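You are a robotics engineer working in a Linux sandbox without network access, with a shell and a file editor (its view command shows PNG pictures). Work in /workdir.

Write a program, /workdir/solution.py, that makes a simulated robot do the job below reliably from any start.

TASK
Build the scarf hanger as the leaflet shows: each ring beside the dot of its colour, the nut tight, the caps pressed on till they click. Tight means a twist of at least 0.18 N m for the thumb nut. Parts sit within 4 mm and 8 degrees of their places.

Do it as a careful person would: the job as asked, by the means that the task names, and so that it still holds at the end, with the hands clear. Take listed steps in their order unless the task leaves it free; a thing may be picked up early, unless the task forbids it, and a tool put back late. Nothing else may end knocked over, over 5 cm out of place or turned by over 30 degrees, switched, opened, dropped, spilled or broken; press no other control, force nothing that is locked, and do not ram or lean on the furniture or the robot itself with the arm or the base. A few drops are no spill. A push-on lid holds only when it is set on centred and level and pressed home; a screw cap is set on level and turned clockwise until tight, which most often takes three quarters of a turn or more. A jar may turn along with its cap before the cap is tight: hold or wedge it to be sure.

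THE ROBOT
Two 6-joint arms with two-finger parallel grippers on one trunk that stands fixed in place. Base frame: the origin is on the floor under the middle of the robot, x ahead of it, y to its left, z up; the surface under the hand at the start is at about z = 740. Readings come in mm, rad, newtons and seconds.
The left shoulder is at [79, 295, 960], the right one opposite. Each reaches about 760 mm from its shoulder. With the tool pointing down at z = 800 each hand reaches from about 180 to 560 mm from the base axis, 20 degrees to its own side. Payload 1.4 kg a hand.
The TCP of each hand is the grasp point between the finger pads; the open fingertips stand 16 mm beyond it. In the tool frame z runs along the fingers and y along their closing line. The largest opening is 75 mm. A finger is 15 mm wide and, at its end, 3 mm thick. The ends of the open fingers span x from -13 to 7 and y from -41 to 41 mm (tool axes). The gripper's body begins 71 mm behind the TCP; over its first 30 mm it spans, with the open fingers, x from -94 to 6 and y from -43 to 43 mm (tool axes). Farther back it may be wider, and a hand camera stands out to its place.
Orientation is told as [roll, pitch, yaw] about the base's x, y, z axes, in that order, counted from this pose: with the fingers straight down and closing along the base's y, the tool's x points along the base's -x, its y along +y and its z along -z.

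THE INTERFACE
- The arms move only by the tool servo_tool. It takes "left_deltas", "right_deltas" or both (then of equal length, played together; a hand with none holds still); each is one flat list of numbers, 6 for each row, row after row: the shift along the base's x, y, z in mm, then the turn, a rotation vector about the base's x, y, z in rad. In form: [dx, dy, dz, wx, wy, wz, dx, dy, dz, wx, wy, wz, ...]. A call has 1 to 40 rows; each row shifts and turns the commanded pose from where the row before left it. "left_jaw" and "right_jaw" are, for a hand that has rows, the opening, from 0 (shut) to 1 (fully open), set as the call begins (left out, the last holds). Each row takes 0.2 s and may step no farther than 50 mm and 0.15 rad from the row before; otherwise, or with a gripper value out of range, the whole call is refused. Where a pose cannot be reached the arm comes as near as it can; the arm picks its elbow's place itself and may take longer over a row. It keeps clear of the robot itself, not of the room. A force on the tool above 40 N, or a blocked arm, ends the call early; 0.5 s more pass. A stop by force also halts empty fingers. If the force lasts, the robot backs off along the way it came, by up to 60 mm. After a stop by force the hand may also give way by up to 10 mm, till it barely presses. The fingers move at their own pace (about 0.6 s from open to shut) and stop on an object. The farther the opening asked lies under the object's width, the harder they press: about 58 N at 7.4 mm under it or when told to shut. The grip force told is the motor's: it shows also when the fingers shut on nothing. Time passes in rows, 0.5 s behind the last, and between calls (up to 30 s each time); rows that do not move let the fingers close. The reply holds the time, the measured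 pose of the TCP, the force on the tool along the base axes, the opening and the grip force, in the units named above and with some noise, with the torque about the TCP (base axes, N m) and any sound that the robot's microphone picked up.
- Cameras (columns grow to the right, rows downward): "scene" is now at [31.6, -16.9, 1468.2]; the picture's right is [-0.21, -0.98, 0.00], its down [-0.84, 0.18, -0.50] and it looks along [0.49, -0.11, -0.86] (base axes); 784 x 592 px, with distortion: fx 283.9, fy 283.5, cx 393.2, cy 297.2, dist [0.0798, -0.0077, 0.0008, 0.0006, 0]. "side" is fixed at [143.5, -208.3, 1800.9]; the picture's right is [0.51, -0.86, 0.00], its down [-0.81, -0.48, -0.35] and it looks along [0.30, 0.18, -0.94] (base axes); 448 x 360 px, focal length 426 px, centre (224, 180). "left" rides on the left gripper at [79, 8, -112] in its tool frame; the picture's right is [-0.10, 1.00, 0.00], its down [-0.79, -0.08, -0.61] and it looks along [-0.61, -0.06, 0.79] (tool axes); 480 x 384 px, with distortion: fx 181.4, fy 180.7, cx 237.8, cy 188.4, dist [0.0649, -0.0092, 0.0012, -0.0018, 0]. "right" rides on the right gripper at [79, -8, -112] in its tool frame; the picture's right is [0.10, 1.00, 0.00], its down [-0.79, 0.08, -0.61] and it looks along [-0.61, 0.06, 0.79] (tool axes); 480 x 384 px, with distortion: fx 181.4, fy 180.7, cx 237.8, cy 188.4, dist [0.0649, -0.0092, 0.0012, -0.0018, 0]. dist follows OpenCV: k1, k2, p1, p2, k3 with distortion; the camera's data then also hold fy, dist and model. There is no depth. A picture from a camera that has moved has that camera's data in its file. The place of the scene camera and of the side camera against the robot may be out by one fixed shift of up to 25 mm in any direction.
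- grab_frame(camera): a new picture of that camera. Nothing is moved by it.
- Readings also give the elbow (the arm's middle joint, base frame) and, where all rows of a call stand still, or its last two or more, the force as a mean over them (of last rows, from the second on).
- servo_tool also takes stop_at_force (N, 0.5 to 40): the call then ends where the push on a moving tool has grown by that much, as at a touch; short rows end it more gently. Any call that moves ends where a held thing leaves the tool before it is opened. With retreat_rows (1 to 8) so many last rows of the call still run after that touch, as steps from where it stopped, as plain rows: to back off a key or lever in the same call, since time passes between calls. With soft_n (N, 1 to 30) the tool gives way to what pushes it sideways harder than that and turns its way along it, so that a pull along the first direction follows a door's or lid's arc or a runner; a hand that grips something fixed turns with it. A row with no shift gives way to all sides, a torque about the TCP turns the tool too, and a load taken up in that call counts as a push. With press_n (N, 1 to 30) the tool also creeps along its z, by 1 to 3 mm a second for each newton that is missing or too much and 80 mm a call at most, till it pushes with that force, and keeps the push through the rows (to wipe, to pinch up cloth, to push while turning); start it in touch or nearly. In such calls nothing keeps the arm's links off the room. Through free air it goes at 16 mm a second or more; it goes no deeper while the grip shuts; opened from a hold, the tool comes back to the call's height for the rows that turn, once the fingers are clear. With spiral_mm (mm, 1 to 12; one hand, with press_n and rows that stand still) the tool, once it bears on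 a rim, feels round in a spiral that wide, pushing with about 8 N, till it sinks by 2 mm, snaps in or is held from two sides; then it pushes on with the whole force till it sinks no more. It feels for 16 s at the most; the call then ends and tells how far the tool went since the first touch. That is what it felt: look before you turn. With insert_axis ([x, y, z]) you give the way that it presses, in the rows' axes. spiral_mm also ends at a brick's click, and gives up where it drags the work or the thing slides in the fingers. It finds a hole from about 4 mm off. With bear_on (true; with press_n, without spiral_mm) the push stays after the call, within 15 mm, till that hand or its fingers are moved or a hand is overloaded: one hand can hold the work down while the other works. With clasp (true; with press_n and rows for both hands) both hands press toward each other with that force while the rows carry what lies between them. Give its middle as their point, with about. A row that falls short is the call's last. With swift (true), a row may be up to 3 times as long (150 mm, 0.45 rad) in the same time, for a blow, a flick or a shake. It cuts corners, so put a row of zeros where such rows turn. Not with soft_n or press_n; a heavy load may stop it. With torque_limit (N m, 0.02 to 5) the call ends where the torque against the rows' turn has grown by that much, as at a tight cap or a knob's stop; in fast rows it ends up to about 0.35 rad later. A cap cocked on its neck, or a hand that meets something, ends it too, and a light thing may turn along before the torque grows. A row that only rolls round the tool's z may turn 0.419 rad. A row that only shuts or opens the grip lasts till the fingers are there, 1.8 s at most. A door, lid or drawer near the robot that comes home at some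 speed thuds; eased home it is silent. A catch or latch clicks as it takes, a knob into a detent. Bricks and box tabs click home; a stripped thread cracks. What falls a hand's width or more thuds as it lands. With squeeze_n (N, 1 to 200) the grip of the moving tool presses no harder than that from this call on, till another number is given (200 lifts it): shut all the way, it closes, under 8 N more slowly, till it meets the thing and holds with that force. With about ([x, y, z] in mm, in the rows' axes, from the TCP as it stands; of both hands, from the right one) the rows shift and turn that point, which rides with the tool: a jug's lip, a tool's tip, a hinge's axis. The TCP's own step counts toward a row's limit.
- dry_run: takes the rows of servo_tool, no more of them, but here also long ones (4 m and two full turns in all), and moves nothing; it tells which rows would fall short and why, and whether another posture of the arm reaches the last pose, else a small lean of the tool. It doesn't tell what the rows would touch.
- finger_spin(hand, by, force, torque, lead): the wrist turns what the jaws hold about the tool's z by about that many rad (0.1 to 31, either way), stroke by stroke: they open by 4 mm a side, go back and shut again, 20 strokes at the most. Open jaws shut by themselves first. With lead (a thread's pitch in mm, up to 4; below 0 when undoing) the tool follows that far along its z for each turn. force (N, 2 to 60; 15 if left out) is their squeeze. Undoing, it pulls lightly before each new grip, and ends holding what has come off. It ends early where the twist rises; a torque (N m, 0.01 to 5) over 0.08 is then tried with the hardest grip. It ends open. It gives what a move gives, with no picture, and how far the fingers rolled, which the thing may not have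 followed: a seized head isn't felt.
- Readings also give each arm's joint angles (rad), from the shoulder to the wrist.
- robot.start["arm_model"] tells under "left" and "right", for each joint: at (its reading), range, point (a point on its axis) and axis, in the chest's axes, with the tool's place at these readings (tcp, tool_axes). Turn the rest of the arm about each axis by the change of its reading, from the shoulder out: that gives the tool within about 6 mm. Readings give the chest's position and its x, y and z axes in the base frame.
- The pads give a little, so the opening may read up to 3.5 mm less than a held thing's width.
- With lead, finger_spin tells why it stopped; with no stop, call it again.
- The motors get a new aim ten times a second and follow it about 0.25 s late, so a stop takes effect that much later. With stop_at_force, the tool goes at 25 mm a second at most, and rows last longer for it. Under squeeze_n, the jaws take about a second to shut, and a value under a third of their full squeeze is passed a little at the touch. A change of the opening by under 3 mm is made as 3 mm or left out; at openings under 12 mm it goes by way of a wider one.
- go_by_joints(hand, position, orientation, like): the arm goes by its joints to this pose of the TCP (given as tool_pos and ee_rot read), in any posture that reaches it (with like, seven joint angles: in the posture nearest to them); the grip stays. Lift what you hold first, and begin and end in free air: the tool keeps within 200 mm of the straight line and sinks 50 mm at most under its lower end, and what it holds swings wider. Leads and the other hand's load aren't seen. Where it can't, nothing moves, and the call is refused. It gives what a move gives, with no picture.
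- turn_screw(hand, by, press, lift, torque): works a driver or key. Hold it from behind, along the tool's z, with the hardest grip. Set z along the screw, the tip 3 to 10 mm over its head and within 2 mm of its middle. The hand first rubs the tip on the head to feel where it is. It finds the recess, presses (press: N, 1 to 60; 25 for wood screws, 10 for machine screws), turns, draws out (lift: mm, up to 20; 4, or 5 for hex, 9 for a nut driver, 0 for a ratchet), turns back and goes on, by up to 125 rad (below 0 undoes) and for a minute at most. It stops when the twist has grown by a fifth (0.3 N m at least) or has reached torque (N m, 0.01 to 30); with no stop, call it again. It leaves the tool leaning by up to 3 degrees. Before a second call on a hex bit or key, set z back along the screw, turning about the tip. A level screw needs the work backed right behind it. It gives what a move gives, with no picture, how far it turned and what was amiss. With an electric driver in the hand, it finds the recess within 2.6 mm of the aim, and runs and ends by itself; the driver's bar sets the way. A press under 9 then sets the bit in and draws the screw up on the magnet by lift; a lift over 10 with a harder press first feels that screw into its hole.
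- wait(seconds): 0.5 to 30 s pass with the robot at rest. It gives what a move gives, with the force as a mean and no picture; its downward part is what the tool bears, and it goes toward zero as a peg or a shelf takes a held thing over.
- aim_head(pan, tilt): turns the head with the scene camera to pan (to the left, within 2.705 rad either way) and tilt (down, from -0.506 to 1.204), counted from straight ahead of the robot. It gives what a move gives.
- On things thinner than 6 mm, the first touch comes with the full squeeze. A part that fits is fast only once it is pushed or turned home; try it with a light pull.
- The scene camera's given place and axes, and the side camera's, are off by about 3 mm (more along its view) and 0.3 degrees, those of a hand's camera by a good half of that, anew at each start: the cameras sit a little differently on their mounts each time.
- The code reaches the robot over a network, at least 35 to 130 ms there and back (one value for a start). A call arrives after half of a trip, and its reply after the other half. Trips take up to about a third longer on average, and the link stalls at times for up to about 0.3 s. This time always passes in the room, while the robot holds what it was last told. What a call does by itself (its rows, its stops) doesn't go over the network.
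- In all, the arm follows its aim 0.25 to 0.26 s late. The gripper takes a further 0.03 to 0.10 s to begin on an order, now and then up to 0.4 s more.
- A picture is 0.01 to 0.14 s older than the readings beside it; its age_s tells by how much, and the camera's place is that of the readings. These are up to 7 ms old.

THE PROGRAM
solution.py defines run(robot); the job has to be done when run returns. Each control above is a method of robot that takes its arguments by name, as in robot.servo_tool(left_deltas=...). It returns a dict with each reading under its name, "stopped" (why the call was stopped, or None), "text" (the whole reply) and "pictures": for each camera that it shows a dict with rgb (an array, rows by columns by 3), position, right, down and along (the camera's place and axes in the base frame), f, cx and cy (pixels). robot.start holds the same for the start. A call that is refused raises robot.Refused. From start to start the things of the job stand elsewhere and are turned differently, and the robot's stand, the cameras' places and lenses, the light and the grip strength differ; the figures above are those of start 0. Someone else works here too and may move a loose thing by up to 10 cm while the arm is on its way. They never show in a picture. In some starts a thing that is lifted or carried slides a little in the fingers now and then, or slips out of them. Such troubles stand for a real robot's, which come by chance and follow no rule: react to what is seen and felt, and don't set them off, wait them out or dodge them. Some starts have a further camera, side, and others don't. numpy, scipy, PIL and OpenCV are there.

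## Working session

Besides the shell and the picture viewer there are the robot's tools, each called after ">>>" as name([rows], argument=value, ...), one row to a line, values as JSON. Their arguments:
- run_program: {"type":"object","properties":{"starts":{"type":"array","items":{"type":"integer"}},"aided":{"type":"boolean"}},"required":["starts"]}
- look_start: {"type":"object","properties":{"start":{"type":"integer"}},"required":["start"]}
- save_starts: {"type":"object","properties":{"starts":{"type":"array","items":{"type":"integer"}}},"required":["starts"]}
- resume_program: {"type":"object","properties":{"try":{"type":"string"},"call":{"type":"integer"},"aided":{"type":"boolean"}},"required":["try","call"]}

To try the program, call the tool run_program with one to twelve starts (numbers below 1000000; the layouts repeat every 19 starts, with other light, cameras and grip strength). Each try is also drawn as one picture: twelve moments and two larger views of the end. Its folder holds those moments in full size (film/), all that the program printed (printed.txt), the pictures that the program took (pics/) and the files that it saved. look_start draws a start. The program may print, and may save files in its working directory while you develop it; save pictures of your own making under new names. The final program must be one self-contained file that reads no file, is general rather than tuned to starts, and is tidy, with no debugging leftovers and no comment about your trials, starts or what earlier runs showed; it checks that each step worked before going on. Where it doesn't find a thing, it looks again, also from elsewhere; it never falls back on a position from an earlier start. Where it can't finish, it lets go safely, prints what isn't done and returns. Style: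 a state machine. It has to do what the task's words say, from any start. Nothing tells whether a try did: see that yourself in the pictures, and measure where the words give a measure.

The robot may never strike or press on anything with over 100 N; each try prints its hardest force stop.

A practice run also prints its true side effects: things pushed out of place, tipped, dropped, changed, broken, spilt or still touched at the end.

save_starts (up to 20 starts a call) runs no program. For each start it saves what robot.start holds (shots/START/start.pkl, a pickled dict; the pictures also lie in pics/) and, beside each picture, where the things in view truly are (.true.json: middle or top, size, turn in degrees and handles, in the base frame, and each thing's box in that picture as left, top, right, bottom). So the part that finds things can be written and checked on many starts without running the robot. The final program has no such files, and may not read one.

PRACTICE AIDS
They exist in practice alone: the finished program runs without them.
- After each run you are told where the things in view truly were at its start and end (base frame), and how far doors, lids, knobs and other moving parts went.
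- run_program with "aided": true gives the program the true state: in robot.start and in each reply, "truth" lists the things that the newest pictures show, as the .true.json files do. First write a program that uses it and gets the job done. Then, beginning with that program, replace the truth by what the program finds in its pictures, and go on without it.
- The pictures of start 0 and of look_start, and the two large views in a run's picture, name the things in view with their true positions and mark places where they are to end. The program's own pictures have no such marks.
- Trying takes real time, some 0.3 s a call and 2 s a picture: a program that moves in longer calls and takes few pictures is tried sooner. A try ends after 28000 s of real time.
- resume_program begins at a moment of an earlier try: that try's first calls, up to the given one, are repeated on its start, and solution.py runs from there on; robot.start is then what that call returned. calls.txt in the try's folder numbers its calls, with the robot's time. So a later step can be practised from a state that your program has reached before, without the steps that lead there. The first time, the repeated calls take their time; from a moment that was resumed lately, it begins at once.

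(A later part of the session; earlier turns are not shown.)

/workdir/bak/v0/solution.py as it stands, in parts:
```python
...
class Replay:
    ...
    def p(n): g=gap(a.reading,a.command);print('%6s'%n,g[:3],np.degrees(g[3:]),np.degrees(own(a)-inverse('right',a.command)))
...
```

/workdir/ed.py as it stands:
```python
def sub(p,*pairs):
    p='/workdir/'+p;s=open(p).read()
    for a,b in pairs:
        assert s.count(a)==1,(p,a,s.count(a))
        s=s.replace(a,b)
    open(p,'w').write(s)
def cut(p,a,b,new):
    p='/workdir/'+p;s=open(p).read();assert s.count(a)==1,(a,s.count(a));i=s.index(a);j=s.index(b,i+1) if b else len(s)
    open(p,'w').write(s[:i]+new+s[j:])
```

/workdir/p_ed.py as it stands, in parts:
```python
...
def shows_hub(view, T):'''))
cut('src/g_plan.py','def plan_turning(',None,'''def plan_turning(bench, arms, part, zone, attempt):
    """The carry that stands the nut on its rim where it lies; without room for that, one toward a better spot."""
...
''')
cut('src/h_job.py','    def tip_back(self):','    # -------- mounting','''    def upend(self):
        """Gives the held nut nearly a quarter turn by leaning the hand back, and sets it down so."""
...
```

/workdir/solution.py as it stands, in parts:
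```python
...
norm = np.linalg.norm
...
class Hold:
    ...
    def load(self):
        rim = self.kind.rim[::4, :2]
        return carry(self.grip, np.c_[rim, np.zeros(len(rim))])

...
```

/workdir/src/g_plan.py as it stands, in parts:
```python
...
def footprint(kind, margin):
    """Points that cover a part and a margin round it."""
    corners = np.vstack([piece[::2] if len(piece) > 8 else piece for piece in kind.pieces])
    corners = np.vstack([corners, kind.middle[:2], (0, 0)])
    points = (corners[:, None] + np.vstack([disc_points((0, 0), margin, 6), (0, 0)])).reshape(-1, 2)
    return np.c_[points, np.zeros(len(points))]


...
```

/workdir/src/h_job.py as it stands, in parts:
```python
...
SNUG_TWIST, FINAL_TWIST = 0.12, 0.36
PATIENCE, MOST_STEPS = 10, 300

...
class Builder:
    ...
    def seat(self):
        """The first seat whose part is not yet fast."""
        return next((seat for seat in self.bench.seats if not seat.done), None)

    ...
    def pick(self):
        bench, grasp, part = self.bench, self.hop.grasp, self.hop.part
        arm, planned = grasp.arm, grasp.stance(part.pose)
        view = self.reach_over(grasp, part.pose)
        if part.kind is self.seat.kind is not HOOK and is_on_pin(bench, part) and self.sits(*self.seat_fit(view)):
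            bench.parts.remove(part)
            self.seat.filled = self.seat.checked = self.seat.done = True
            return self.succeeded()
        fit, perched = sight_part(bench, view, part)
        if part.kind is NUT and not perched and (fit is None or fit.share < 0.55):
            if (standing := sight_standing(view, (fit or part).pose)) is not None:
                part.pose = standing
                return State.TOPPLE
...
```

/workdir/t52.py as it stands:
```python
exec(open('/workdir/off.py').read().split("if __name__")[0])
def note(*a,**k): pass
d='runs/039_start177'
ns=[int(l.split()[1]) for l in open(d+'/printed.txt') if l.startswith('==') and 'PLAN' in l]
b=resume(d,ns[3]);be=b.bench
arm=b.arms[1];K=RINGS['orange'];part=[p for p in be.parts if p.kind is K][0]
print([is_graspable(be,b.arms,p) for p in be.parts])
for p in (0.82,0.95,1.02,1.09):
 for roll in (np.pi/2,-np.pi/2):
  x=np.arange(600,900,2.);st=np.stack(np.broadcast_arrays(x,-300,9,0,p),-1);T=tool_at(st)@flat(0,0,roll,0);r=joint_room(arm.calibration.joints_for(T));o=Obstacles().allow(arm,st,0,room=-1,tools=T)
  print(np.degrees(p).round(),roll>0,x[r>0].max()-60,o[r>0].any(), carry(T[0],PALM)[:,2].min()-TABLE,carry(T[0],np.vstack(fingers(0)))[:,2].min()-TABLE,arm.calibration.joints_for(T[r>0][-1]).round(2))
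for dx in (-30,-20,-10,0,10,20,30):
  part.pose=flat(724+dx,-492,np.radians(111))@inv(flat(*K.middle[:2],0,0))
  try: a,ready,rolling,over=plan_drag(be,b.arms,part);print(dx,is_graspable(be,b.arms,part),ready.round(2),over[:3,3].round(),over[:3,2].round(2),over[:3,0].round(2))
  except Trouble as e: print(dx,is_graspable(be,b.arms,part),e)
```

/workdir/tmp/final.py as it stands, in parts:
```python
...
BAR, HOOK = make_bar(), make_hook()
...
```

View /workdir/tmp/b.png

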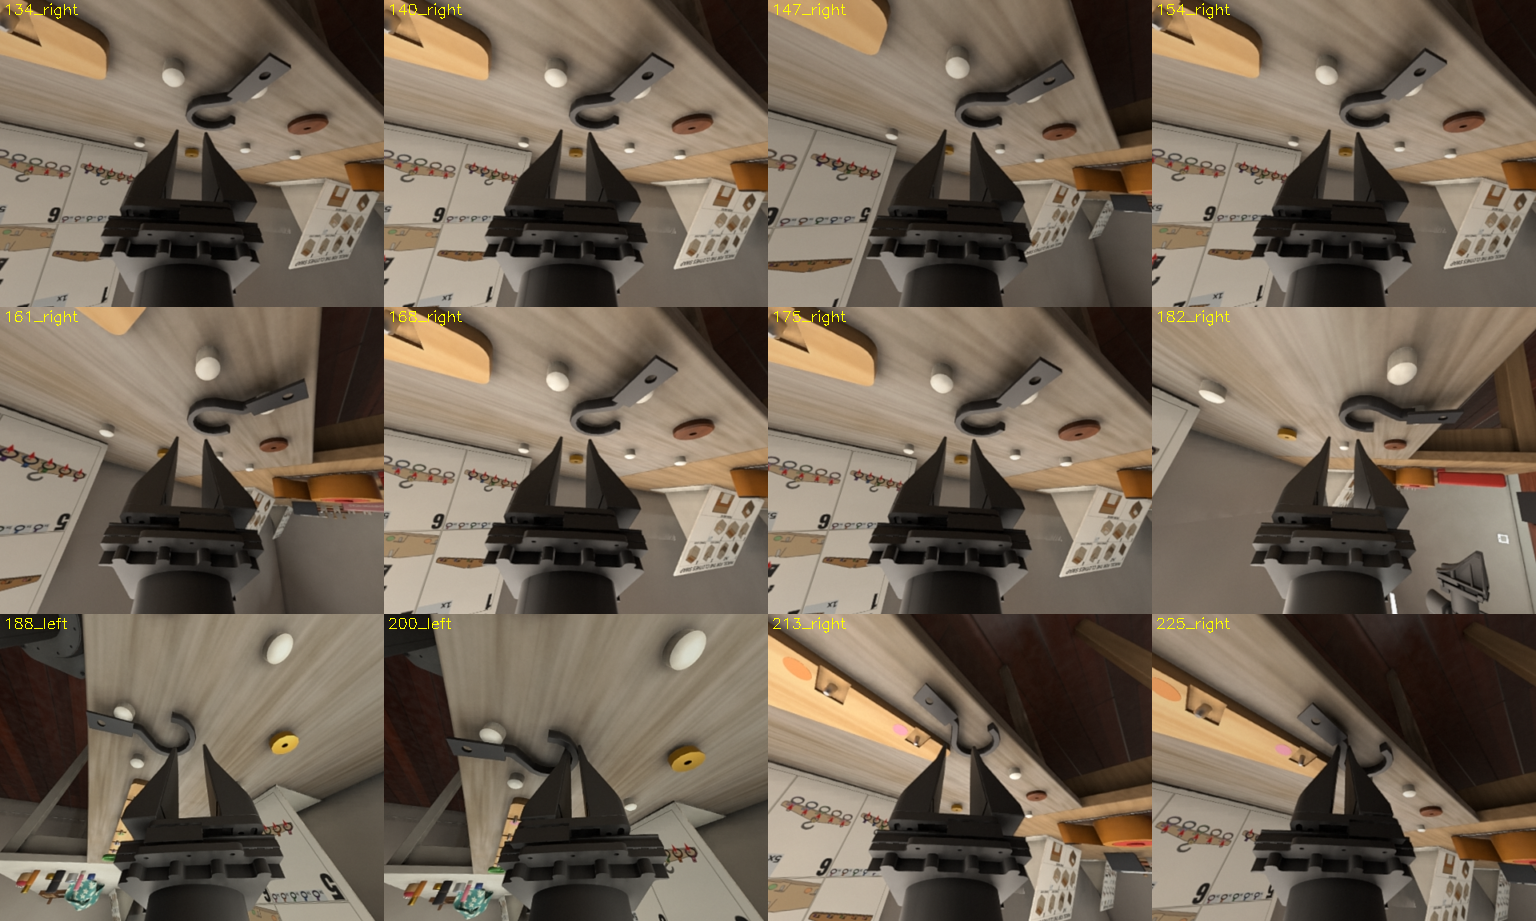

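View /workdir/tmp/a.png

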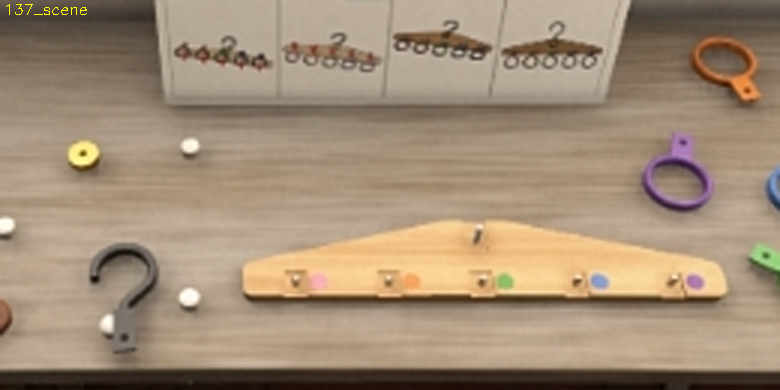

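```bash
cd /workdir && python3 - <<'E'
from ed import *
sub('src/g_plan.py',("corners = np.vstack([corners, kind.middle[:2], (0, 0)])","corners = np.vstack([corners, *(piece.mean(0) for piece in kind.pieces), (0, 0)])"))
sub('src/h_job.py',("PATIENCE, MOST_STEPS = 10, 300","PATIENCE, MOST_STEPS = 13, 350"),
("        if part.kind is self.seat.kind is not HOOK and","        # A ring that was doubted stays on its peg if this view shows it sitting well.\n        if part.kind is self.seat.kind is not HOOK and"))
E
python3 final.py | tail -3 && python3 -m py_compile solution.py && cp solution.py bak/final_047.py && sed -n 1,32p solution.py && grep -n "#" solution.py | grep -v -- "------" | cut -c1-150; python3 t52.py | head -1
```

```text
unused finish
attrs never read set()
2313 lines
"""Builds the five-ring scarf hanger in the leaflet's order: hook, clamp disc, thumb nut, rings, caps.

Things are found by their colours and placed by fitting their outlines to the edges in a picture. Each
arm first learns its true pose from views of the bar. A part that one hand cannot bring to its seat is
handed on by way of the table. The state machine is the class Builder at the end of this file.

Lengths are in mm, angles in rad, poses are 4 x 4 matrices.
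"""
import contextlib
import copy
import enum
import functools
import itertools
import re

import cv2
import numpy as np
from scipy.ndimage import map_coordinates
from scipy.optimize import least_squares, linear_sum_assignment
from scipy.sparse.csgraph import dijkstra
from scipy.spatial.transform import Rotation

TABLE = 740.0
HANDS = ("left", "right")
UP = np.array([0.0, 0.0, 1.0])
TOOL_DOWN = np.diag([-1.0, 1.0, -1.0])


class Trouble(Exception):
    """A step went wrong in a way that another attempt may mend."""


115:LEAST_BEND = 0.35  # A straighter arm lies far from where it is read.
159:# A stance is (x, y, height, yaw, pitch): where the fingertips are, how high above the table they end,
160:# and how the hand is turned about the vertical and leans about its closing line, which stays level.
185:# The hand's shape in the tool's frame; a finger's y counts from its pad.
202:# The far end of the forearm, the wrist, and its motor that sticks out, from the middle of the wrist.
278:# An outline has one row for each sample of an edge: its place (x, y), its outward normal (2), the
279:# wall that stands on it (foot z, top z, rounding at the foot, rounding at the top) and the tint (3)
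280:# that grows from the outside to the inside, or ANY_TINT where any change of colour will do.
395:# The bar's frame: x along it, y toward the hook. A part's frame stands under its hole.
407:# A hue is log(red / green) and log(blue / green), against the table.
1017:            # No pin may come between the fingers and a part that lies on the bar.
1253:# The joint room that a hand needs where a part lies, and where it sets one down and has to make up for its grip.
1430:        # A round part need not be set down with the yaw that it was taken with.
1747:            except Exception as trouble:  # A refused call or an unforeseen error needs a safe way out as well.
1986:        # A ring that was doubted stays on its peg if this view shows it sitting well.
[np.True_, np.True_, np.True_, np.True_, np.True_, np.True_, np.True_, np.True_, np.True_, np.True_, np.True_, np.True_, np.True_]
```

>>> run_program(starts=[197,198,199,201,202,203,205,206,207,211,212,234], aided=false)

```text
start 197: the program ran to its end; ended at 1380 s after 743 calls; force stops 0; side effects: none; picture: runs/047_start197/film.png
truly, at the start (base frame, mm): hanger bar middle [344.0, 27.0, 755.0], turned -98.0 degrees; hanger ring middle [560.0, -399.0, 746.0], turned -101.0 degrees; hanger ring middle [581.0, -287.0, 746.0], turned -105.0 degrees; hanger ring middle [355.0, -264.0, 746.0], turned -35.0 degrees; hanger ring middle [377.0, -418.0, 746.0], turned 62.0 degrees; hanger ring middle [457.0, -161.0, 746.0], turned 3.0 degrees; hanger hook middle [536.0, 343.0, 746.0], turned -49.0 degrees; clamp disc middle [487.0, 216.0, 744.0], turned -70.0 degrees; thumb nut middle [473.0, 145.0, 746.0], turned 146.0 degrees; ring cap middle [337.0, 296.0, 747.0], turned 154.0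 degrees; ring cap middle [448.0, 279.0, 747.0], turned 71.0 degrees; ring cap middle [293.0, 323.0, 747.0], turned 62.0 degrees; ring cap middle [341.0, 257.0, 747.0], turned 67.0 degrees; ring cap middle [396.0, 399.0, 747.0], turned -127.0 degrees; leaflet middle [587.0, -5.0, 888.0], turned -90.0 degrees; red tape gun middle [174.0, 584.0, 769.0], turned 10.0 degrees
truly, at the end (base frame, mm): hanger bar middle [382.0, 25.0, 756.0], turned -101.0 degrees; hanger ring middle [357.0, 190.0, 746.0], turned -101.0 degrees; hanger ring middle [342.0, 114.0, 746.0], turned -101.0 degrees; hanger ring middle [326.0, 37.0, 746.0], turned -102.0 degrees; hanger ring middle [311.0, -40.0, 746.0], turned -101.0 degrees; hanger ring middle [296.0, -116.0, 746.0], turned -101.0 degrees; hanger hook middle [442.0, 14.0, 746.0], turned -99.0 degrees; clamp disc middle [400.0, 21.0, 756.0], turned -118.0 degrees; thumb nut middle [400.0, 22.0, 766.0], turned 114.0 degrees; ring cap middle [388.0, 183.0, 758.0], turned 150.0 degrees; ring cap middle [342.0, -46.0, 758.0], turned 67.0 degrees; ring cap middle [373.0, 107.0, 758.0], turned 59.0 degrees; ring cap middle [327.0, -123.0, 758.0], turned 62.0 degrees; ring cap middle [357.0, 30.0, 758.0], turned -132.0 degrees; red tape gun middle [174.0, 584.0, 769.0], turned 10.0 degrees; lip balm middle [240.0, -625.0, 772.0], turned -90.0 degrees
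Trying to take a part: the green ring is not where it was.
The hanger is built.

start 198: the program ran to its end; ended at 1596 s after 866 calls; force stops 0; side effects: none; picture: runs/047_start198/film.png
truly, at the start (base frame, mm): hanger bar middle [449.0, 6.0, 755.0], turned 94.0 degrees; hanger ring middle [525.0, -459.0, 746.0], turned -126.0 degrees; hanger ring middle [620.0, -332.0, 746.0], turned -174.0 degrees; hanger ring middle [398.0, -277.0, 746.0], turned -94.0 degrees; hanger ring middle [400.0, -434.0, 746.0], turned -149.0 degrees; hanger ring middle [507.0, -290.0, 746.0], turned -80.0 degrees; hanger hook middle [570.0, 365.0, 746.0], turned 129.0 degrees; clamp disc middle [539.0, -9.0, 744.0], turned 20.0 degrees; thumb nut middle [483.0, 251.0, 746.0], turned -88.0 degrees; ring cap middle [443.0, 236.0, 747.0], turned -10.0 degrees; ring cap middle [332.0, 219.0, 747.0], turned 14.0 degrees; ring cap middle [359.0, 366.0, 747.0], turned -162.0 degrees; ring cap middle [480.0, 336.0, 747.0], turned -101.0 degrees; ring cap middle [447.0, 415.0, 747.0], turned -175.0 degrees; lip balm middle [290.0, -625.0, 772.0], turned -90.0 degrees; rolled undercap middle [210.0, -625.0, 775.0], turned -90.0 degrees
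truly, at the end (base frame, mm): hanger bar middle [400.0, 4.0, 756.0], turned 86.0 degrees; hanger ring middle [445.0, -154.0, 746.0], turned 88.0 degrees; hanger ring middle [451.0, -76.0, 746.0], turned 87.0 degrees; hanger ring middle [456.0, 2.0, 746.0], turned 87.0 degrees; hanger ring middle [461.0, 79.0, 746.0], turned 87.0 degrees; hanger ring middle [466.0, 157.0, 746.0], turned 87.0 degrees; hanger hook middle [339.0, 8.0, 746.0], turned 86.0 degrees; clamp disc middle [381.0, 5.0, 756.0], turned -9.0 degrees; thumb nut middle [382.0, 5.0, 766.0], turned -125.0 degrees; ring cap middle [420.0, -75.0, 758.0], turned -6.0 degrees; ring cap middle [415.0, -153.0, 758.0], turned 15.0 degrees; ring cap middle [430.0, 80.0, 758.0], turned -161.0 degrees; ring cap middle [425.0, 2.0, 758.0], turned -99.0 degrees; ring cap middle [436.0, 158.0, 758.0], turned -175.0 degrees; red tape gun middle [224.0, 584.0, 769.0], turned 10.0 degrees; rolled undercap middle [210.0, -625.0, 775.0], turned -90.0 degrees
The hanger is built.

start 199: the program ran to its end; ended at 1573 s after 819 calls; force stops 0; side effects: none; picture: runs/047_start199/film.png
truly, at the start (base frame, mm): hanger bar middle [471.0, -58.0, 755.0], turned -93.0 degrees; hanger ring middle [545.0, -441.0, 746.0], turned 119.0 degrees; hanger ring middle [634.0, -306.0, 746.0], turned -101.0 degrees; hanger ring middle [356.0, -204.0, 746.0], turned -26.0 degrees; hanger ring middle [420.0, -454.0, 746.0], turned -99.0 degrees; hanger ring middle [420.0, -357.0, 746.0], turned -75.0 degrees; hanger hook middle [446.0, 355.0, 746.0], turned 72.0 degrees; clamp disc middle [577.0, 214.0, 744.0], turned -55.0 degrees; thumb nut middle [516.0, 188.0, 746.0], turned -161.0 degrees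; ring cap middle [371.0, 91.0, 747.0], turned 109.0 degrees; ring cap middle [391.0, 183.0, 747.0], turned 80.0 degrees; ring cap middle [337.0, 247.0, 747.0], turned -8.0 degrees; ring cap middle [460.0, 214.0, 747.0], turned -113.0 degrees; ring cap middle [351.0, 348.0, 747.0], turned -15.0 degrees; lip balm middle [290.0, -675.0, 772.0], turned -90.0 degrees; rolled undercap middle [210.0, -675.0, 775.0], turned -90.0 degrees
truly, at the end (base frame, mm): hanger bar middle [424.0, -60.0, 756.0], turned -95.0 degrees; hanger ring middle [381.0, 101.0, 746.0], turned -96.0 degrees; hanger ring middle [374.0, 23.0, 746.0], turned -96.0 degrees; hanger ring middle [367.0, -55.0, 746.0], turned -95.0 degrees; hanger ring middle [360.0, -133.0, 746.0], turned -95.0 degrees; hanger ring middle [353.0, -211.0, 746.0], turned -95.0 degrees; hanger hook middle [483.0, -66.0, 746.0], turned -95.0 degrees; clamp disc middle [441.0, -62.0, 756.0], turned -66.0 degrees; thumb nut middle [441.0, -62.0, 766.0], turned 174.0 degrees; ring cap middle [385.0, -213.0, 758.0], turned 109.0 degrees; ring cap middle [392.0, -136.0, 758.0], turned 81.0 degrees; ring cap middle [413.0, 97.0, 758.0], turned -6.0 degrees; ring cap middle [406.0, 20.0, 758.0], turned -112.0 degrees; ring cap middle [399.0, -58.0, 758.0], turned -14.0 degrees; red tape gun middle [224.0, 534.0, 769.0], turned 10.0 degrees; rolled undercap middle [210.0, -675.0, 775.0], turned -90.0 degrees
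truly, parts that move: brown carton right wall turns from 90 (shut) to 0 (open) degrees: 2 at the start, 2 to 2 on the way, 2 at the end
The hanger is built.

start 201: the program ran to its end; ended at 1652 s after 846 calls; force stops 0; side effects: none; picture: runs/047_start201/film.png
truly, at the start (base frame, mm): hanger bar middle [462.0, -103.0, 755.0], turned -86.0 degrees; hanger ring middle [536.0, -504.0, 746.0], turned -29.0 degrees; hanger ring middle [659.0, -427.0, 746.0], turned 3.0 degrees; hanger ring middle [427.0, -400.0, 746.0], turned 169.0 degrees; hanger ring middle [415.0, -514.0, 746.0], turned 99.0 degrees; hanger ring middle [555.0, -377.0, 746.0], turned -77.0 degrees; hanger hook middle [643.0, 276.0, 746.0], turned -179.0 degrees; clamp disc middle [569.0, 315.0, 744.0], turned 54.0 degrees; thumb nut middle [548.0, 66.0, 746.0], turned -14.0 degrees; ring cap middle [473.0, 177.0, 747.0], turned 88.0 degrees; ring cap middle [521.0, 158.0, 747.0], turned -148.0 degrees; ring cap middle [459.0, 128.0, 747.0], turned -175.0 degrees; ring cap middle [502.0, 253.0, 747.0], turned -118.0 degrees; ring cap middle [403.0, 307.0, 747.0], turned -164.0 degrees; red tape gun middle [274.0, 484.0, 769.0], turned 10.0 degrees; leaflet middle [677.0, -57.0, 888.0], turned -93.0 degrees
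truly, at the end (base frame, mm): hanger bar middle [468.0, -130.0, 756.0], turned -92.0 degrees; hanger ring middle [415.0, 29.0, 746.0], turned -92.0 degrees; hanger ring middle [413.0, -48.0, 746.0], turned -94.0 degrees; hanger ring middle [411.0, -127.0, 746.0], turned -92.0 degrees; hanger ring middle [408.0, -205.0, 746.0], turned -93.0 degrees; hanger ring middle [406.0, -283.0, 746.0], turned -93.0 degrees; hanger hook middle [529.0, -131.0, 746.0], turned -91.0 degrees; clamp disc middle [486.0, -130.0, 756.0], turned 16.0 degrees; thumb nut middle [485.0, -130.0, 766.0], turned -38.0 degrees; ring cap middle [440.0, -207.0, 758.0], turned 44.0 degrees; ring cap middle [445.0, -51.0, 758.0], turned -144.0 degrees; ring cap middle [438.0, -285.0, 758.0], turned 131.0 degrees; ring cap middle [442.0, -129.0, 758.0], turned -150.0 degrees; ring cap middle [447.0, 27.0, 758.0], turned -159.0 degrees; red tape gun middle [274.0, 484.0, 769.0], turned 10.0 degrees; rolled undercap middle [260.0, -725.0, 775.0], turned -90.0 degrees
truly, parts that move: brown carton right wall turns from 90 (shut) to 0 (open) degrees: 2 at the start, 2 to 2 on the way, 2 at the end
The hanger is built.

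start 202: the program ran to its end; ended at 1803 s after 988 calls; force stops 0; side effects: none; picture: runs/047_start202/film.png
truly, at the start (base frame, mm): hanger bar middle [482.0, -119.0, 755.0], turned 68.0 degrees; hanger ring middle [601.0, -517.0, 746.0], turned -74.0 degrees; hanger ring middle [679.0, -399.0, 746.0], turned -134.0 degrees; hanger ring middle [425.0, -388.0, 746.0], turned -58.0 degrees; hanger ring middle [485.0, -508.0, 746.0], turned 128.0 degrees; hanger ring middle [540.0, -391.0, 746.0], turned -70.0 degrees; hanger hook middle [545.0, 251.0, 746.0], turned 50.0 degrees; clamp disc middle [689.0, 201.0, 744.0], turned -164.0 degrees; thumb nut middle [583.0, 158.0, 746.0], turned -151.0 degrees; ring cap middle [424.0, 150.0, 747.0], turned 150.0 degrees; ring cap middle [476.0, 149.0, 747.0], turned -72.0 degrees; ring cap middle [447.0, 108.0, 747.0], turned 113.0 degrees; ring cap middle [519.0, 146.0, 747.0], turned -108.0 degrees; ring cap middle [395.0, 231.0, 747.0], turned -33.0 degrees; red tape gun middle [274.0, 484.0, 769.0], turned 10.0 degrees; lip balm middle [340.0, -725.0, 772.0], turned -90.0 degrees
truly, at the end (base frame, mm): hanger bar middle [456.0, -118.0, 756.0], turned 85.0 degrees; hanger ring middle [498.0, -279.0, 746.0], turned 84.0 degrees; hanger ring middle [505.0, -201.0, 746.0], turned 85.0 degrees; hanger ring middle [512.0, -123.0, 746.0], turned 86.0 degrees; hanger ring middle [519.0, -46.0, 746.0], turned 84.0 degrees; hanger ring middle [526.0, 32.0, 746.0], turned 84.0 degrees; hanger hook middle [396.0, -112.0, 746.0], turned 85.0 degrees; clamp disc middle [439.0, -116.0, 756.0], turned -173.0 degrees; thumb nut middle [439.0, -116.0, 766.0], turned -170.0 degrees; ring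 cap middle [488.0, -42.0, 758.0], turned 151.0 degrees; ring cap middle [482.0, -120.0, 758.0], turned -69.0 degrees; ring cap middle [495.0, 35.0, 758.0], turned 116.0 degrees; ring cap middle [475.0, -198.0, 758.0], turned -105.0 degrees; ring cap middle [468.0, -275.0, 758.0], turned -32.0 degrees; red tape gun middle [274.0, 484.0, 769.0], turned 10.0 degrees; rolled undercap middle [260.0, -725.0, 775.0], turned -90.0 degrees
truly, parts that move: brown carton right wall turns from 90 (shut) to 0 (open) degrees: 2 at the start, 2 to 2 on the way, 2 at the end
The hanger is built.

start 203: the program ran to its end; ended at 1815 s after 1041 calls; force stops 0; side effects: none; picture: runs/047_start203/film.png
truly, at the start (base frame, mm): hanger bar middle [452.0, -1.0, 755.0], turned -94.0 degrees; hanger ring middle [660.0, -362.0, 746.0], turned 95.0 degrees; hanger ring middle [676.0, -270.0, 746.0], turned -98.0 degrees; hanger ring middle [404.0, -306.0, 746.0], turned 3.0 degrees; hanger ring middle [476.0, -417.0, 746.0], turned 168.0 degrees; hanger ring middle [552.0, -280.0, 746.0], turned -29.0 degrees; hanger hook middle [494.0, 373.0, 746.0], turned -133.0 degrees; clamp disc middle [632.0, 249.0, 744.0], turned 172.0 degrees; thumb nut middle [537.0, 192.0, 746.0], turned -93.0 degrees; ring cap middle [372.0, 140.0, 747.0], turned 132.0 degrees; ring cap middle [482.0, 258.0, 747.0], turned 80.0 degrees; ring cap middle [386.0, 268.0, 747.0], turned 62.0 degrees; ring cap middle [531.0, 147.0, 747.0], turned -133.0 degrees; ring cap middle [407.0, 384.0, 747.0], turned 122.0 degrees; rolled undercap middle [260.0, -625.0, 775.0], turned -90.0 degrees; lip balm middle [340.0, -625.0, 772.0], turned -90.0 degrees
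truly, at the end (base frame, mm): hanger bar middle [462.0, -68.0, 756.0], turned -91.0 degrees; hanger ring middle [407.0, 89.0, 746.0], turned -93.0 degrees; hanger ring middle [406.0, 12.0, 746.0], turned -94.0 degrees; hanger ring middle [405.0, -67.0, 746.0], turned -92.0 degrees; hanger ring middle [404.0, -144.0, 746.0], turned -94.0 degrees; hanger ring middle [403.0, -222.0, 746.0], turned -93.0 degrees; hanger hook middle [522.0, -69.0, 746.0], turned -89.0 degrees; clamp disc middle [479.0, -69.0, 756.0], turned 177.0 degrees; thumb nut middle [479.0, -69.0, 766.0], turned -111.0 degrees; ring cap middle [438.0, 10.0, 758.0], turned 138.0 degrees; ring cap middle [434.0, -224.0, 758.0], turned 86.0 degrees; ring cap middle [437.0, -68.0, 758.0], turned 69.0 degrees; ring cap middle [439.0, 88.0, 758.0], turned -127.0 degrees; ring cap middle [435.0, -146.0, 758.0], turned 128.0 degrees; perfume roller middle [180.0, -625.0, 774.0], turned -90.0 degrees; rolled undercap middle [260.0, -625.0, 775.0], turned -90.0 degrees
truly, parts that move: brown carton right wall turns from 90 (shut) to 0 (open) degrees: 2 at the start, 2 to 2 on the way, 2 at the end
The hanger is built.

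start 205: the program ran to its end; ended at 1714 s after 920 calls; force stops 0; side effects: none; picture: runs/047_start205/film.png
truly, at the start (base frame, mm): hanger bar middle [352.0, 31.0, 755.0], turned 92.0 degrees; hanger ring middle [470.0, -335.0, 746.0], turned -84.0 degrees; hanger ring middle [581.0, -372.0, 746.0], turned -43.0 degrees; hanger ring middle [354.0, -267.0, 746.0], turned -131.0 degrees; hanger ring middle [427.0, -429.0, 746.0], turned -65.0 degrees; hanger ring middle [490.0, -197.0, 746.0], turned 175.0 degrees; hanger hook middle [580.0, 346.0, 746.0], turned 19.0 degrees; clamp disc middle [672.0, 301.0, 744.0], turned 20.0 degrees; thumb nut middle [522.0, 202.0, 746.0], turned -70.0 degrees; ring cap middle [427.0, 205.0, 747.0], turned 121.0 degrees; ring cap middle [380.0, 282.0, 747.0], turned -56.0 degrees; ring cap middle [426.0, 254.0, 747.0], turned 137.0 degrees; ring cap middle [369.0, 339.0, 747.0], turned 28.0 degrees; ring cap middle [472.0, 311.0, 747.0], turned -179.0 degrees; red tape gun middle [224.0, 584.0, 769.0], turned 10.0 degrees; leaflet middle [639.0, 15.0, 888.0], turned -90.0 degrees
truly, at the end (base frame, mm): hanger bar middle [426.0, -42.0, 756.0], turned 84.0 degrees; hanger ring middle [466.0, -202.0, 746.0], turned 85.0 degrees; hanger ring middle [474.0, -124.0, 746.0], turned 85.0 degrees; hanger ring middle [482.0, -47.0, 746.0], turned 84.0 degrees; hanger ring middle [490.0, 31.0, 746.0], turned 85.0 degrees; hanger ring middle [497.0, 108.0, 746.0], turned 84.0 degrees; hanger hook middle [366.0, -37.0, 746.0], turned 86.0 degrees; clamp disc middle [409.0, -41.0, 756.0], turned -24.0 degrees; thumb nut middle [408.0, -40.0, 766.0], turned -105.0 degrees; ring cap middle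 [436.0, -200.0, 758.0], turned 123.0 degrees; ring cap middle [459.0, 33.0, 758.0], turned -55.0 degrees; ring cap middle [467.0, 111.0, 758.0], turned 139.0 degrees; ring cap middle [443.0, -122.0, 758.0], turned 28.0 degrees; ring cap middle [451.0, -45.0, 758.0], turned -179.0 degrees; red tape gun middle [224.0, 584.0, 769.0], turned 10.0 degrees; rolled undercap middle [210.0, -625.0, 775.0], turned -90.0 degrees
truly, parts that move: brown carton right top flap turns from 90 (shut) to 0 (open) degrees: -0 at the start, -0 to -0 on the way, -0 at the end; brown carton right wall turns from 90 (shut) to 0 (open) degrees: 2 at the start, 2 to 2 on the way, 2 at the end
Trying to put the part on its pin: the cap has slid in the fingers.
The hanger is built.

start 206: the program ran to its end; ended at 1456 s after 766 calls; force stops 0; side effects: none; picture: runs/047_start206/film.png
truly, at the start (base frame, mm): hanger bar middle [450.0, -55.0, 755.0], turned -90.0 degrees; hanger ring middle [563.0, -456.0, 746.0], turned 179.0 degrees; hanger ring middle [643.0, -336.0, 746.0], turned -84.0 degrees; hanger ring middle [362.0, -335.0, 746.0], turned 161.0 degrees; hanger ring middle [423.0, -451.0, 746.0], turned 138.0 degrees; hanger ring middle [478.0, -339.0, 746.0], turned -114.0 degrees; hanger hook middle [577.0, 336.0, 746.0], turned -122.0 degrees; clamp disc middle [530.0, 69.0, 744.0], turned -137.0 degrees; thumb nut middle [542.0, 236.0, 746.0], turned 171.0 degrees; ring cap middle [415.0, 217.0, 747.0], turned 134.0 degrees; ring cap middle [420.0, 257.0, 747.0], turned -3.0 degrees; ring cap middle [334.0, 186.0, 747.0], turned 128.0 degrees; ring cap middle [481.0, 221.0, 747.0], turned 120.0 degrees; ring cap middle [405.0,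 335.0, 747.0], turned -7.0 degrees; leaflet middle [638.0, -60.0, 888.0], turned -89.0 degrees; red tape gun middle [224.0, 534.0, 769.0], turned 10.0 degrees
truly, at the end (base frame, mm): hanger bar middle [412.0, -48.0, 756.0], turned -97.0 degrees; hanger ring middle [375.0, 116.0, 746.0], turned -100.0 degrees; hanger ring middle [365.0, 38.0, 746.0], turned -98.0 degrees; hanger ring middle [355.0, -39.0, 746.0], turned -99.0 degrees; hanger ring middle [345.0, -117.0, 746.0], turned -99.0 degrees; hanger ring middle [335.0, -194.0, 746.0], turned -98.0 degrees; hanger hook middle [472.0, -56.0, 746.0], turned -97.0 degrees; clamp disc middle [429.0, -51.0, 756.0], turned 176.0 degrees; thumb nut middle [429.0, -50.0, 766.0], turned -97.0 degrees; ring cap middle [367.0, -199.0, 758.0], turned 97.0 degrees; ring cap middle [387.0, -45.0, 758.0], turned -4.0 degrees; ring cap middle [377.0, -122.0, 758.0], turned 127.0 degrees; ring cap middle [407.0, 110.0, 758.0], turned 119.0 degrees; ring cap middle [397.0, 33.0, 758.0], turned -9.0 degrees; red tape gun middle [224.0, 534.0, 769.0], turned 10.0 degrees; rolled undercap middle [210.0, -675.0, 775.0], turned -90.0 degrees
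truly, parts that move: brown carton right wall turns from 90 (shut) to 0 (open) degrees: 2 at the start, 2 to 2 on the way, 2 at the end
The hanger is built.

start 207: the program ran to its end; ended at 1830 s after 1025 calls; force stops 0; side effects: none; picture: runs/047_start207/film.png
truly, at the start (base frame, mm): hanger bar middle [367.0, -37.0, 755.0], turned 94.0 degrees; hanger ring middle [513.0, -426.0, 746.0], turned -145.0 degrees; hanger ring middle [618.0, -324.0, 746.0], turned -10.0 degrees; hanger ring middle [381.0, -312.0, 746.0], turned -98.0 degrees; hanger ring middle [394.0, -472.0, 746.0], turned 118.0 degrees; hanger ring middle [508.0, -319.0, 746.0], turned -90.0 degrees; hanger hook middle [573.0, 296.0, 746.0], turned -18.0 degrees; clamp disc middle [457.0, 68.0, 744.0], turned 86.0 degrees; thumb nut middle [515.0, 4.0, 746.0], turned 49.0 degrees; ring cap middle [452.0, 183.0, 747.0], turned 102.0 degrees; ring cap middle [452.0, 128.0, 747.0], turned -35.0 degrees; ring cap middle [489.0, 347.0, 747.0], turned -100.0 degrees; ring cap middle [530.0, 179.0, 747.0], turned -80.0 degrees; ring cap middle [425.0, 249.0, 747.0], turned -175.0 degrees; lip balm middle [290.0, -675.0, 772.0], turned -90.0 degrees; rolled undercap middle [210.0, -675.0, 775.0], turned -90.0 degrees
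truly, at the end (base frame, mm): hanger bar middle [402.0, -83.0, 756.0], turned 86.0 degrees; hanger ring middle [446.0, -241.0, 746.0], turned 86.0 degrees; hanger ring middle [452.0, -164.0, 746.0], turned 86.0 degrees; hanger ring middle [458.0, -86.0, 746.0], turned 86.0 degrees; hanger ring middle [464.0, -8.0, 746.0], turned 86.0 degrees; hanger ring middle [470.0, 69.0, 746.0], turned 86.0 degrees; hanger hook middle [343.0, -77.0, 746.0], turned 85.0 degrees; clamp disc middle [385.0, -81.0, 756.0], turned 75.0 degrees; thumb nut middle [385.0, -81.0, 766.0], turned 23.0 degrees; ring cap middle [416.0, -240.0, 758.0], turned 106.0 degrees; ring cap middle [428.0, -85.0, 758.0], turned 15.0 degrees; ring cap middle [433.0, -7.0, 758.0], turned -97.0 degrees; ring cap middle [439.0, 71.0, 758.0], turned -78.0 degrees; ring cap middle [422.0, -162.0, 758.0], turned -172.0 degrees; red tape gun middle [224.0, 534.0, 769.0], turned 10.0 degrees; rolled undercap middle [210.0, -675.0, 775.0], turned -90.0 degrees
truly, parts that move: brown carton right wall turns from 90 (shut) to 0 (open) degrees: 2 at the start, 2 to 2 on the way, 2 at the end
Trying to see that the part sits in its seat: the hook does not sit in its seat.
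Trying to put the part on its pin: the cap has slid in the fingers.
Trying to put the part on its pin: the cap has slid in the fingers.
The hanger is built.

start 211: the program ran to its end; ended at 1446 s after 744 calls; force stops 0; side effects: none; picture: runs/047_start211/film.png
truly, at the start (base frame, mm): hanger bar middle [352.0, 105.0, 755.0], turned 91.0 degrees; hanger ring middle [370.0, -418.0, 746.0], turned -94.0 degrees; hanger ring middle [564.0, -240.0, 746.0], turned 41.0 degrees; hanger ring middle [320.0, -160.0, 746.0], turned 75.0 degrees; hanger ring middle [333.0, -279.0, 746.0], turned -59.0 degrees; hanger ring middle [446.0, -250.0, 746.0], turned -80.0 degrees; hanger hook middle [458.0, 406.0, 746.0], turned -39.0 degrees; clamp disc middle [593.0, 389.0, 744.0], turned 30.0 degrees; thumb nut middle [457.0, 170.0, 746.0], turned 168.0 degrees; ring cap middle [278.0, 211.0, 747.0], turned 96.0 degrees; ring cap middle [456.0, 280.0, 747.0], turned 51.0 degrees; ring cap middle [312.0, 420.0, 747.0], turned 150.0 degrees; ring cap middle [310.0, 358.0, 747.0], turned -148.0 degrees; ring cap middle [361.0, 411.0, 747.0], turned -171.0 degrees; lip balm middle [240.0, -575.0, 772.0], turned -90.0 degrees; rolled undercap middle [160.0, -575.0, 775.0], turned -90.0 degrees
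truly, at the end (base frame, mm): hanger bar middle [366.0, 103.0, 756.0], turned 82.0 degrees; hanger ring middle [401.0, -59.0, 746.0], turned 83.0 degrees; hanger ring middle [412.0, 18.0, 746.0], turned 83.0 degrees; hanger ring middle [423.0, 95.0, 746.0], turned 83.0 degrees; hanger ring middle [434.0, 172.0, 746.0], turned 82.0 degrees; hanger ring middle [445.0, 250.0, 746.0], turned 82.0 degrees; hanger hook middle [306.0, 111.0, 746.0], turned 83.0 degrees; clamp disc middle [349.0, 106.0, 756.0], turned -90.0 degrees; thumb nut middle [349.0, 105.0, 766.0], turned -169.0 degrees; ring cap middle [392.0, 99.0, 758.0], turned 92.0 degrees; ring cap middle [369.0, -55.0, 758.0], turned 52.0 degrees; ring cap middle [381.0, 22.0, 758.0], turned 148.0 degrees; ring cap middle [414.0, 254.0, 758.0], turned -151.0 degrees; ring cap middle [403.0, 176.0, 758.0], turned -174.0 degrees; lip balm middle [240.0, -575.0, 772.0], turned -90.0 degrees; rolled undercap middle [160.0, -575.0, 775.0], turned -90.0 degrees
The hanger is built.

start 212: the program ran to its end; ended at 1767 s after 941 calls; force stops 0; side effects: none; picture: runs/047_start212/film.png
truly, at the start (base frame, mm): hanger bar middle [497.0, -48.0, 755.0], turned 113.0 degrees; hanger ring middle [586.0, -443.0, 746.0], turned -151.0 degrees; hanger ring middle [671.0, -344.0, 746.0], turned -98.0 degrees; hanger ring middle [443.0, -344.0, 746.0], turned 2.0 degrees; hanger ring middle [460.0, -488.0, 746.0], turned -123.0 degrees; hanger ring middle [564.0, -302.0, 746.0], turned -89.0 degrees; hanger hook middle [494.0, 357.0, 746.0], turned 6.0 degrees; clamp disc middle [636.0, 277.0, 744.0], turned 119.0 degrees; thumb nut middle [582.0, 247.0, 746.0], turned 92.0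 degrees; ring cap middle [405.0, 237.0, 747.0], turned -98.0 degrees; ring cap middle [442.0, 178.0, 747.0], turned 104.0 degrees; ring cap middle [461.0, 252.0, 747.0], turned -88.0 degrees; ring cap middle [388.0, 299.0, 747.0], turned 87.0 degrees; ring cap middle [384.0, 364.0, 747.0], turned 91.0 degrees; rolled undercap middle [260.0, -675.0, 775.0], turned -90.0 degrees; lip balm middle [340.0, -675.0, 772.0], turned -90.0 degrees
truly, at the end (base frame, mm): hanger bar middle [437.0, -90.0, 756.0], turned 83.0 degrees; hanger ring middle [475.0, -251.0, 746.0], turned 84.0 degrees; hanger ring middle [484.0, -173.0, 746.0], turned 84.0 degrees; hanger ring middle [493.0, -96.0, 746.0], turned 84.0 degrees; hanger ring middle [502.0, -18.0, 746.0], turned 84.0 degrees; hanger ring middle [511.0, 59.0, 746.0], turned 84.0 degrees; hanger hook middle [377.0, -84.0, 746.0], turned 85.0 degrees; clamp disc middle [419.0, -88.0, 756.0], turned 142.0 degrees; thumb nut middle [419.0, -88.0, 766.0], turned 76.0 degrees; ring cap middle [453.0, -170.0, 758.0], turned -99.0 degrees; ring cap middle [471.0, -15.0, 758.0], turned 79.0 degrees; ring cap middle [480.0, 62.0, 758.0], turned -88.0 degrees; ring cap middle [462.0, -93.0, 758.0], turned 87.0 degrees; ring cap middle [444.0, -248.0, 758.0], turned 90.0 degrees; red tape gun middle [274.0, 534.0, 769.0], turned 10.0 degrees; rolled undercap middle [260.0, -675.0, 775.0], turned -90.0 degrees
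truly, parts that move: brown carton right wall turns from 90 (shut) to 0 (open) degrees: 2 at the start, 2 to 2 on the way, 2 at the end
Trying to put the part on its pin: the purple ring has slid in the fingers.
The hanger is built.

start 234: the program ran to its end; ended at 2074 s after 1166 calls; force stops 0; side effects: none; picture: runs/047_start234/film.png
truly, at the start (base frame, mm): hanger bar middle [542.0, -105.0, 755.0], turned -90.0 degrees; hanger ring middle [621.0, -582.0, 746.0], turned -96.0 degrees; hanger ring middle [718.0, -442.0, 746.0], turned 103.0 degrees; hanger ring middle [478.0, -392.0, 746.0], turned -78.0 degrees; hanger ring middle [572.0, -480.0, 746.0], turned 179.0 degrees; hanger ring middle [594.0, -365.0, 746.0], turned -107.0 degrees; hanger hook middle [604.0, 340.0, 746.0], turned 143.0 degrees; clamp disc middle [446.0, 234.0, 744.0], turned 39.0 degrees; thumb nut middle [611.0, 174.0, 746.0], turned 134.0 degrees; ring cap middle [461.0, 70.0, 747.0], turned 106.0 degrees; ring cap middle [622.0, 77.0, 747.0], turned 49.0 degrees; ring cap middle [437.0, 132.0, 747.0], turned -70.0 degrees; ring cap middle [534.0, 234.0, 747.0], turned 33.0 degrees; ring cap middle [505.0, 325.0, 747.0], turned -58.0 degrees; red tape gun middle [324.0, 484.0, 769.0], turned 10.0 degrees; rolled undercap middle [310.0, -725.0, 775.0], turned -90.0 degrees
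truly, at the end (base frame, mm): hanger bar middle [512.0, -160.0, 756.0], turned -89.0 degrees; hanger ring middle [453.0, -4.0, 746.0], turned -91.0 degrees; hanger ring middle [454.0, -83.0, 746.0], turned -89.0 degrees; hanger ring middle [455.0, -161.0, 746.0], turned -89.0 degrees; hanger ring middle [456.0, -239.0, 746.0], turned -89.0 degrees; hanger ring middle [457.0, -317.0, 746.0], turned -89.0 degrees; hanger hook middle [572.0, -161.0, 746.0], turned -91.0 degrees; clamp disc middle [530.0, -161.0, 756.0], turned 6.0 degrees; thumb nut middle [530.0, -160.0, 766.0], turned 103.0 degrees; ring cap middle [488.0, -239.0, 758.0], turned 102.0 degrees; ring cap middle [489.0, -317.0, 758.0], turned 46.0 degrees; ring cap middle [486.0, -83.0, 758.0], turned -75.0 degrees; ring cap middle [487.0, -161.0, 758.0], turned 29.0 degrees; ring cap middle [484.0, -5.0, 758.0], turned -63.0 degrees; red tape gun middle [324.0, 484.0, 769.0], turned 10.0 degrees; perfume roller middle [230.0, -725.0, 774.0], turned -90.0 degrees
truly, parts that move: brown carton right bottom flap turns from 90 (shut) to 0 (open) degrees: -0 at the start, -0 to -0 on the way, -0 at the end
Trying to take a part: the clamp disc is not where it was.
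The hanger is built.
```

```bash
cd /workdir; cmp solution.py runs/047_start234/solution.py && echo same_as_tested; grep -n -i -E "debug|note\(|checkpoint|truth|pickle|open\(|imwrite|trial" solution.py | head -3; python3 - <<'E'
import glob,cv2,numpy as np,json
# true end poses copied from the reply: bar, 5 rings, hook (x,y,yaw); disc, nut, 5 caps (x,y)
R={197:"382 25 -101|357 190 -101|342 114 -101|326 37 -102|311 -40 -101|296 -116 -101|442 14 -99|400 21|400 22|388 183|342 -46|373 107|327 -123|357 30",
198:"400 4 86|445 -154 88|451 -76 87|456 2 87|461 79 87|466 157 87|339 8 86|381 5|382 5|420 -75|415 -153|430 80|425 2|436 158",
199:"424 -60 -95|381 101 -96|374 23 -96|367 -55 -95|360 -133 -95|353 -211 -95|483 -66 -95|441 -62|441 -62|385 -213|392 -136|413 97|406 20|399 -58",
201:"468 -130 -92|415 29 -92|413 -48 -94|411 -127 -92|408 -205 -93|406 -283 -93|529 -131 -91|486 -130|485 -130|440 -207|445 -51|438 -285|442 -129|447 27",
202:"456 -118 85|498 -279 84|505 -201 85|512 -123 86|519 -46 84|526 32 84|396 -112 85|439 -116|439 -116|488 -42|482 -120|495 35|475 -198|468 -275",
203:"462 -68 -91|407 89 -93|406 12 -94|405 -67 -92|404 -144 -94|403 -222 -93|522 -69 -89|479 -69|479 -69|438 10|434 -224|437 -68|439 88|435 -146",
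205:"426 -42 84|466 -202 85|474 -124 85|482 -47 84|490 31 85|497 108 84|366 -37 86|409 -41|408 -40|436 -200|459 33|467 111|443 -122|451 -45",
206:"412 -48 -97|375 116 -100|365 38 -98|355 -39 -99|345 -117 -99|335 -194 -98|472 -56 -97|429 -51|429 -50|367 -199|387 -45|377 -122|407 110|397 33",
207:"402 -83 86|446 -241 86|452 -164 86|458 -86 86|464 -8 86|470 69 86|343 -77 85|385 -81|385 -81|416 -240|428 -85|433 -7|439 71|422 -162",
211:"366 103 82|401 -59 83|412 18 83|423 95 83|434 172 82|445 250 82|306 111 83|349 106|349 105|392 99|369 -55|381 22|414 254|403 176",
212:"437 -90 83|475 -251 84|484 -173 84|493 -96 84|502 -18 84|511 59 84|377 -84 85|419 -88|419 -88|453 -170|471 -15|480 62|462 -93|444 -248",
234:"512 -160 -89|453 -4 -91|454 -83 -89|455 -161 -89|456 -239 -89|457 -317 -89|572 -161 -91|530 -161|530 -160|488 -239|489 -317|486 -83|487 -161|484 -5"}
X=[-156,-78,0,78,156];ims=[]
for n,s in R.items():
    a=[np.array(t.split(),float) for t in s.split('|')];b=a[0];t=np.radians(b[2]);M=np.array([[np.cos(t),np.sin(t)],[-np.sin(t),np.cos(t)]])
    P=[M@(p[:2]-b[:2]) for p in a[1:]];P[8:]=sorted(P[8:],key=lambda p:p[0])
    W=[(x,-56.3) for x in X]+[(0,60),(0,17.6),(0,17.6)]+[(x,-25) for x in X]
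    print(n,'max mm %.1f'%np.linalg.norm(np.array(P)-W,axis=1).max(),'max deg',max(abs(p[2]-b[2]) for p in a[1:7]),end=' ; ')
    f=sorted(glob.glob('runs/047_start%d/pics/*_scene.png'%n),key=lambda p:int(p.split('/')[-1].split('_')[0]))[-1]
    c=json.load(open(f[:-3]+'json'));d=np.r_[b[:2],750]-c['position'];z=d@c['along']
    u=int(c['cx']+c['f']*(d@c['right'])/z);v=int(c['cy']+c['f']*(d@c['down'])/z)
    im=cv2.resize(cv2.imread(f)[v-55:v+55,u-105:u+105],None,fx=2.3,fy=2.3,interpolation=cv2.INTER_CUBIC);cv2.putText(im,str(n),(4,18),0,.6,(0,255,255),2);ims.append(im)
cv2.imwrite('tmp/b.png',np.vstack([np.hstack(ims[i:i+3]) for i in range(0,12,3)]))
E
```

```text
same_as_tested
197 max mm 1.7 max deg 2.0 ; 198 max mm 1.9 max deg 2.0 ; 199 max mm 1.4 max deg 1.0 ; 201 max mm 2.5 max deg 2.0 ; 202 max mm 1.1 max deg 1.0 ; 203 max mm 1.5 max deg 3.0 ; 205 max mm 1.5 max deg 2.0 ; 206 max mm 2.9 max deg 3.0 ; 207 max mm 2.0 max deg 1.0 ; 211 max mm 1.6 max deg 1.0 ; 212 max mm 1.5 max deg 2.0 ; 234 max mm 2.0 max deg 2.0 ; 
```

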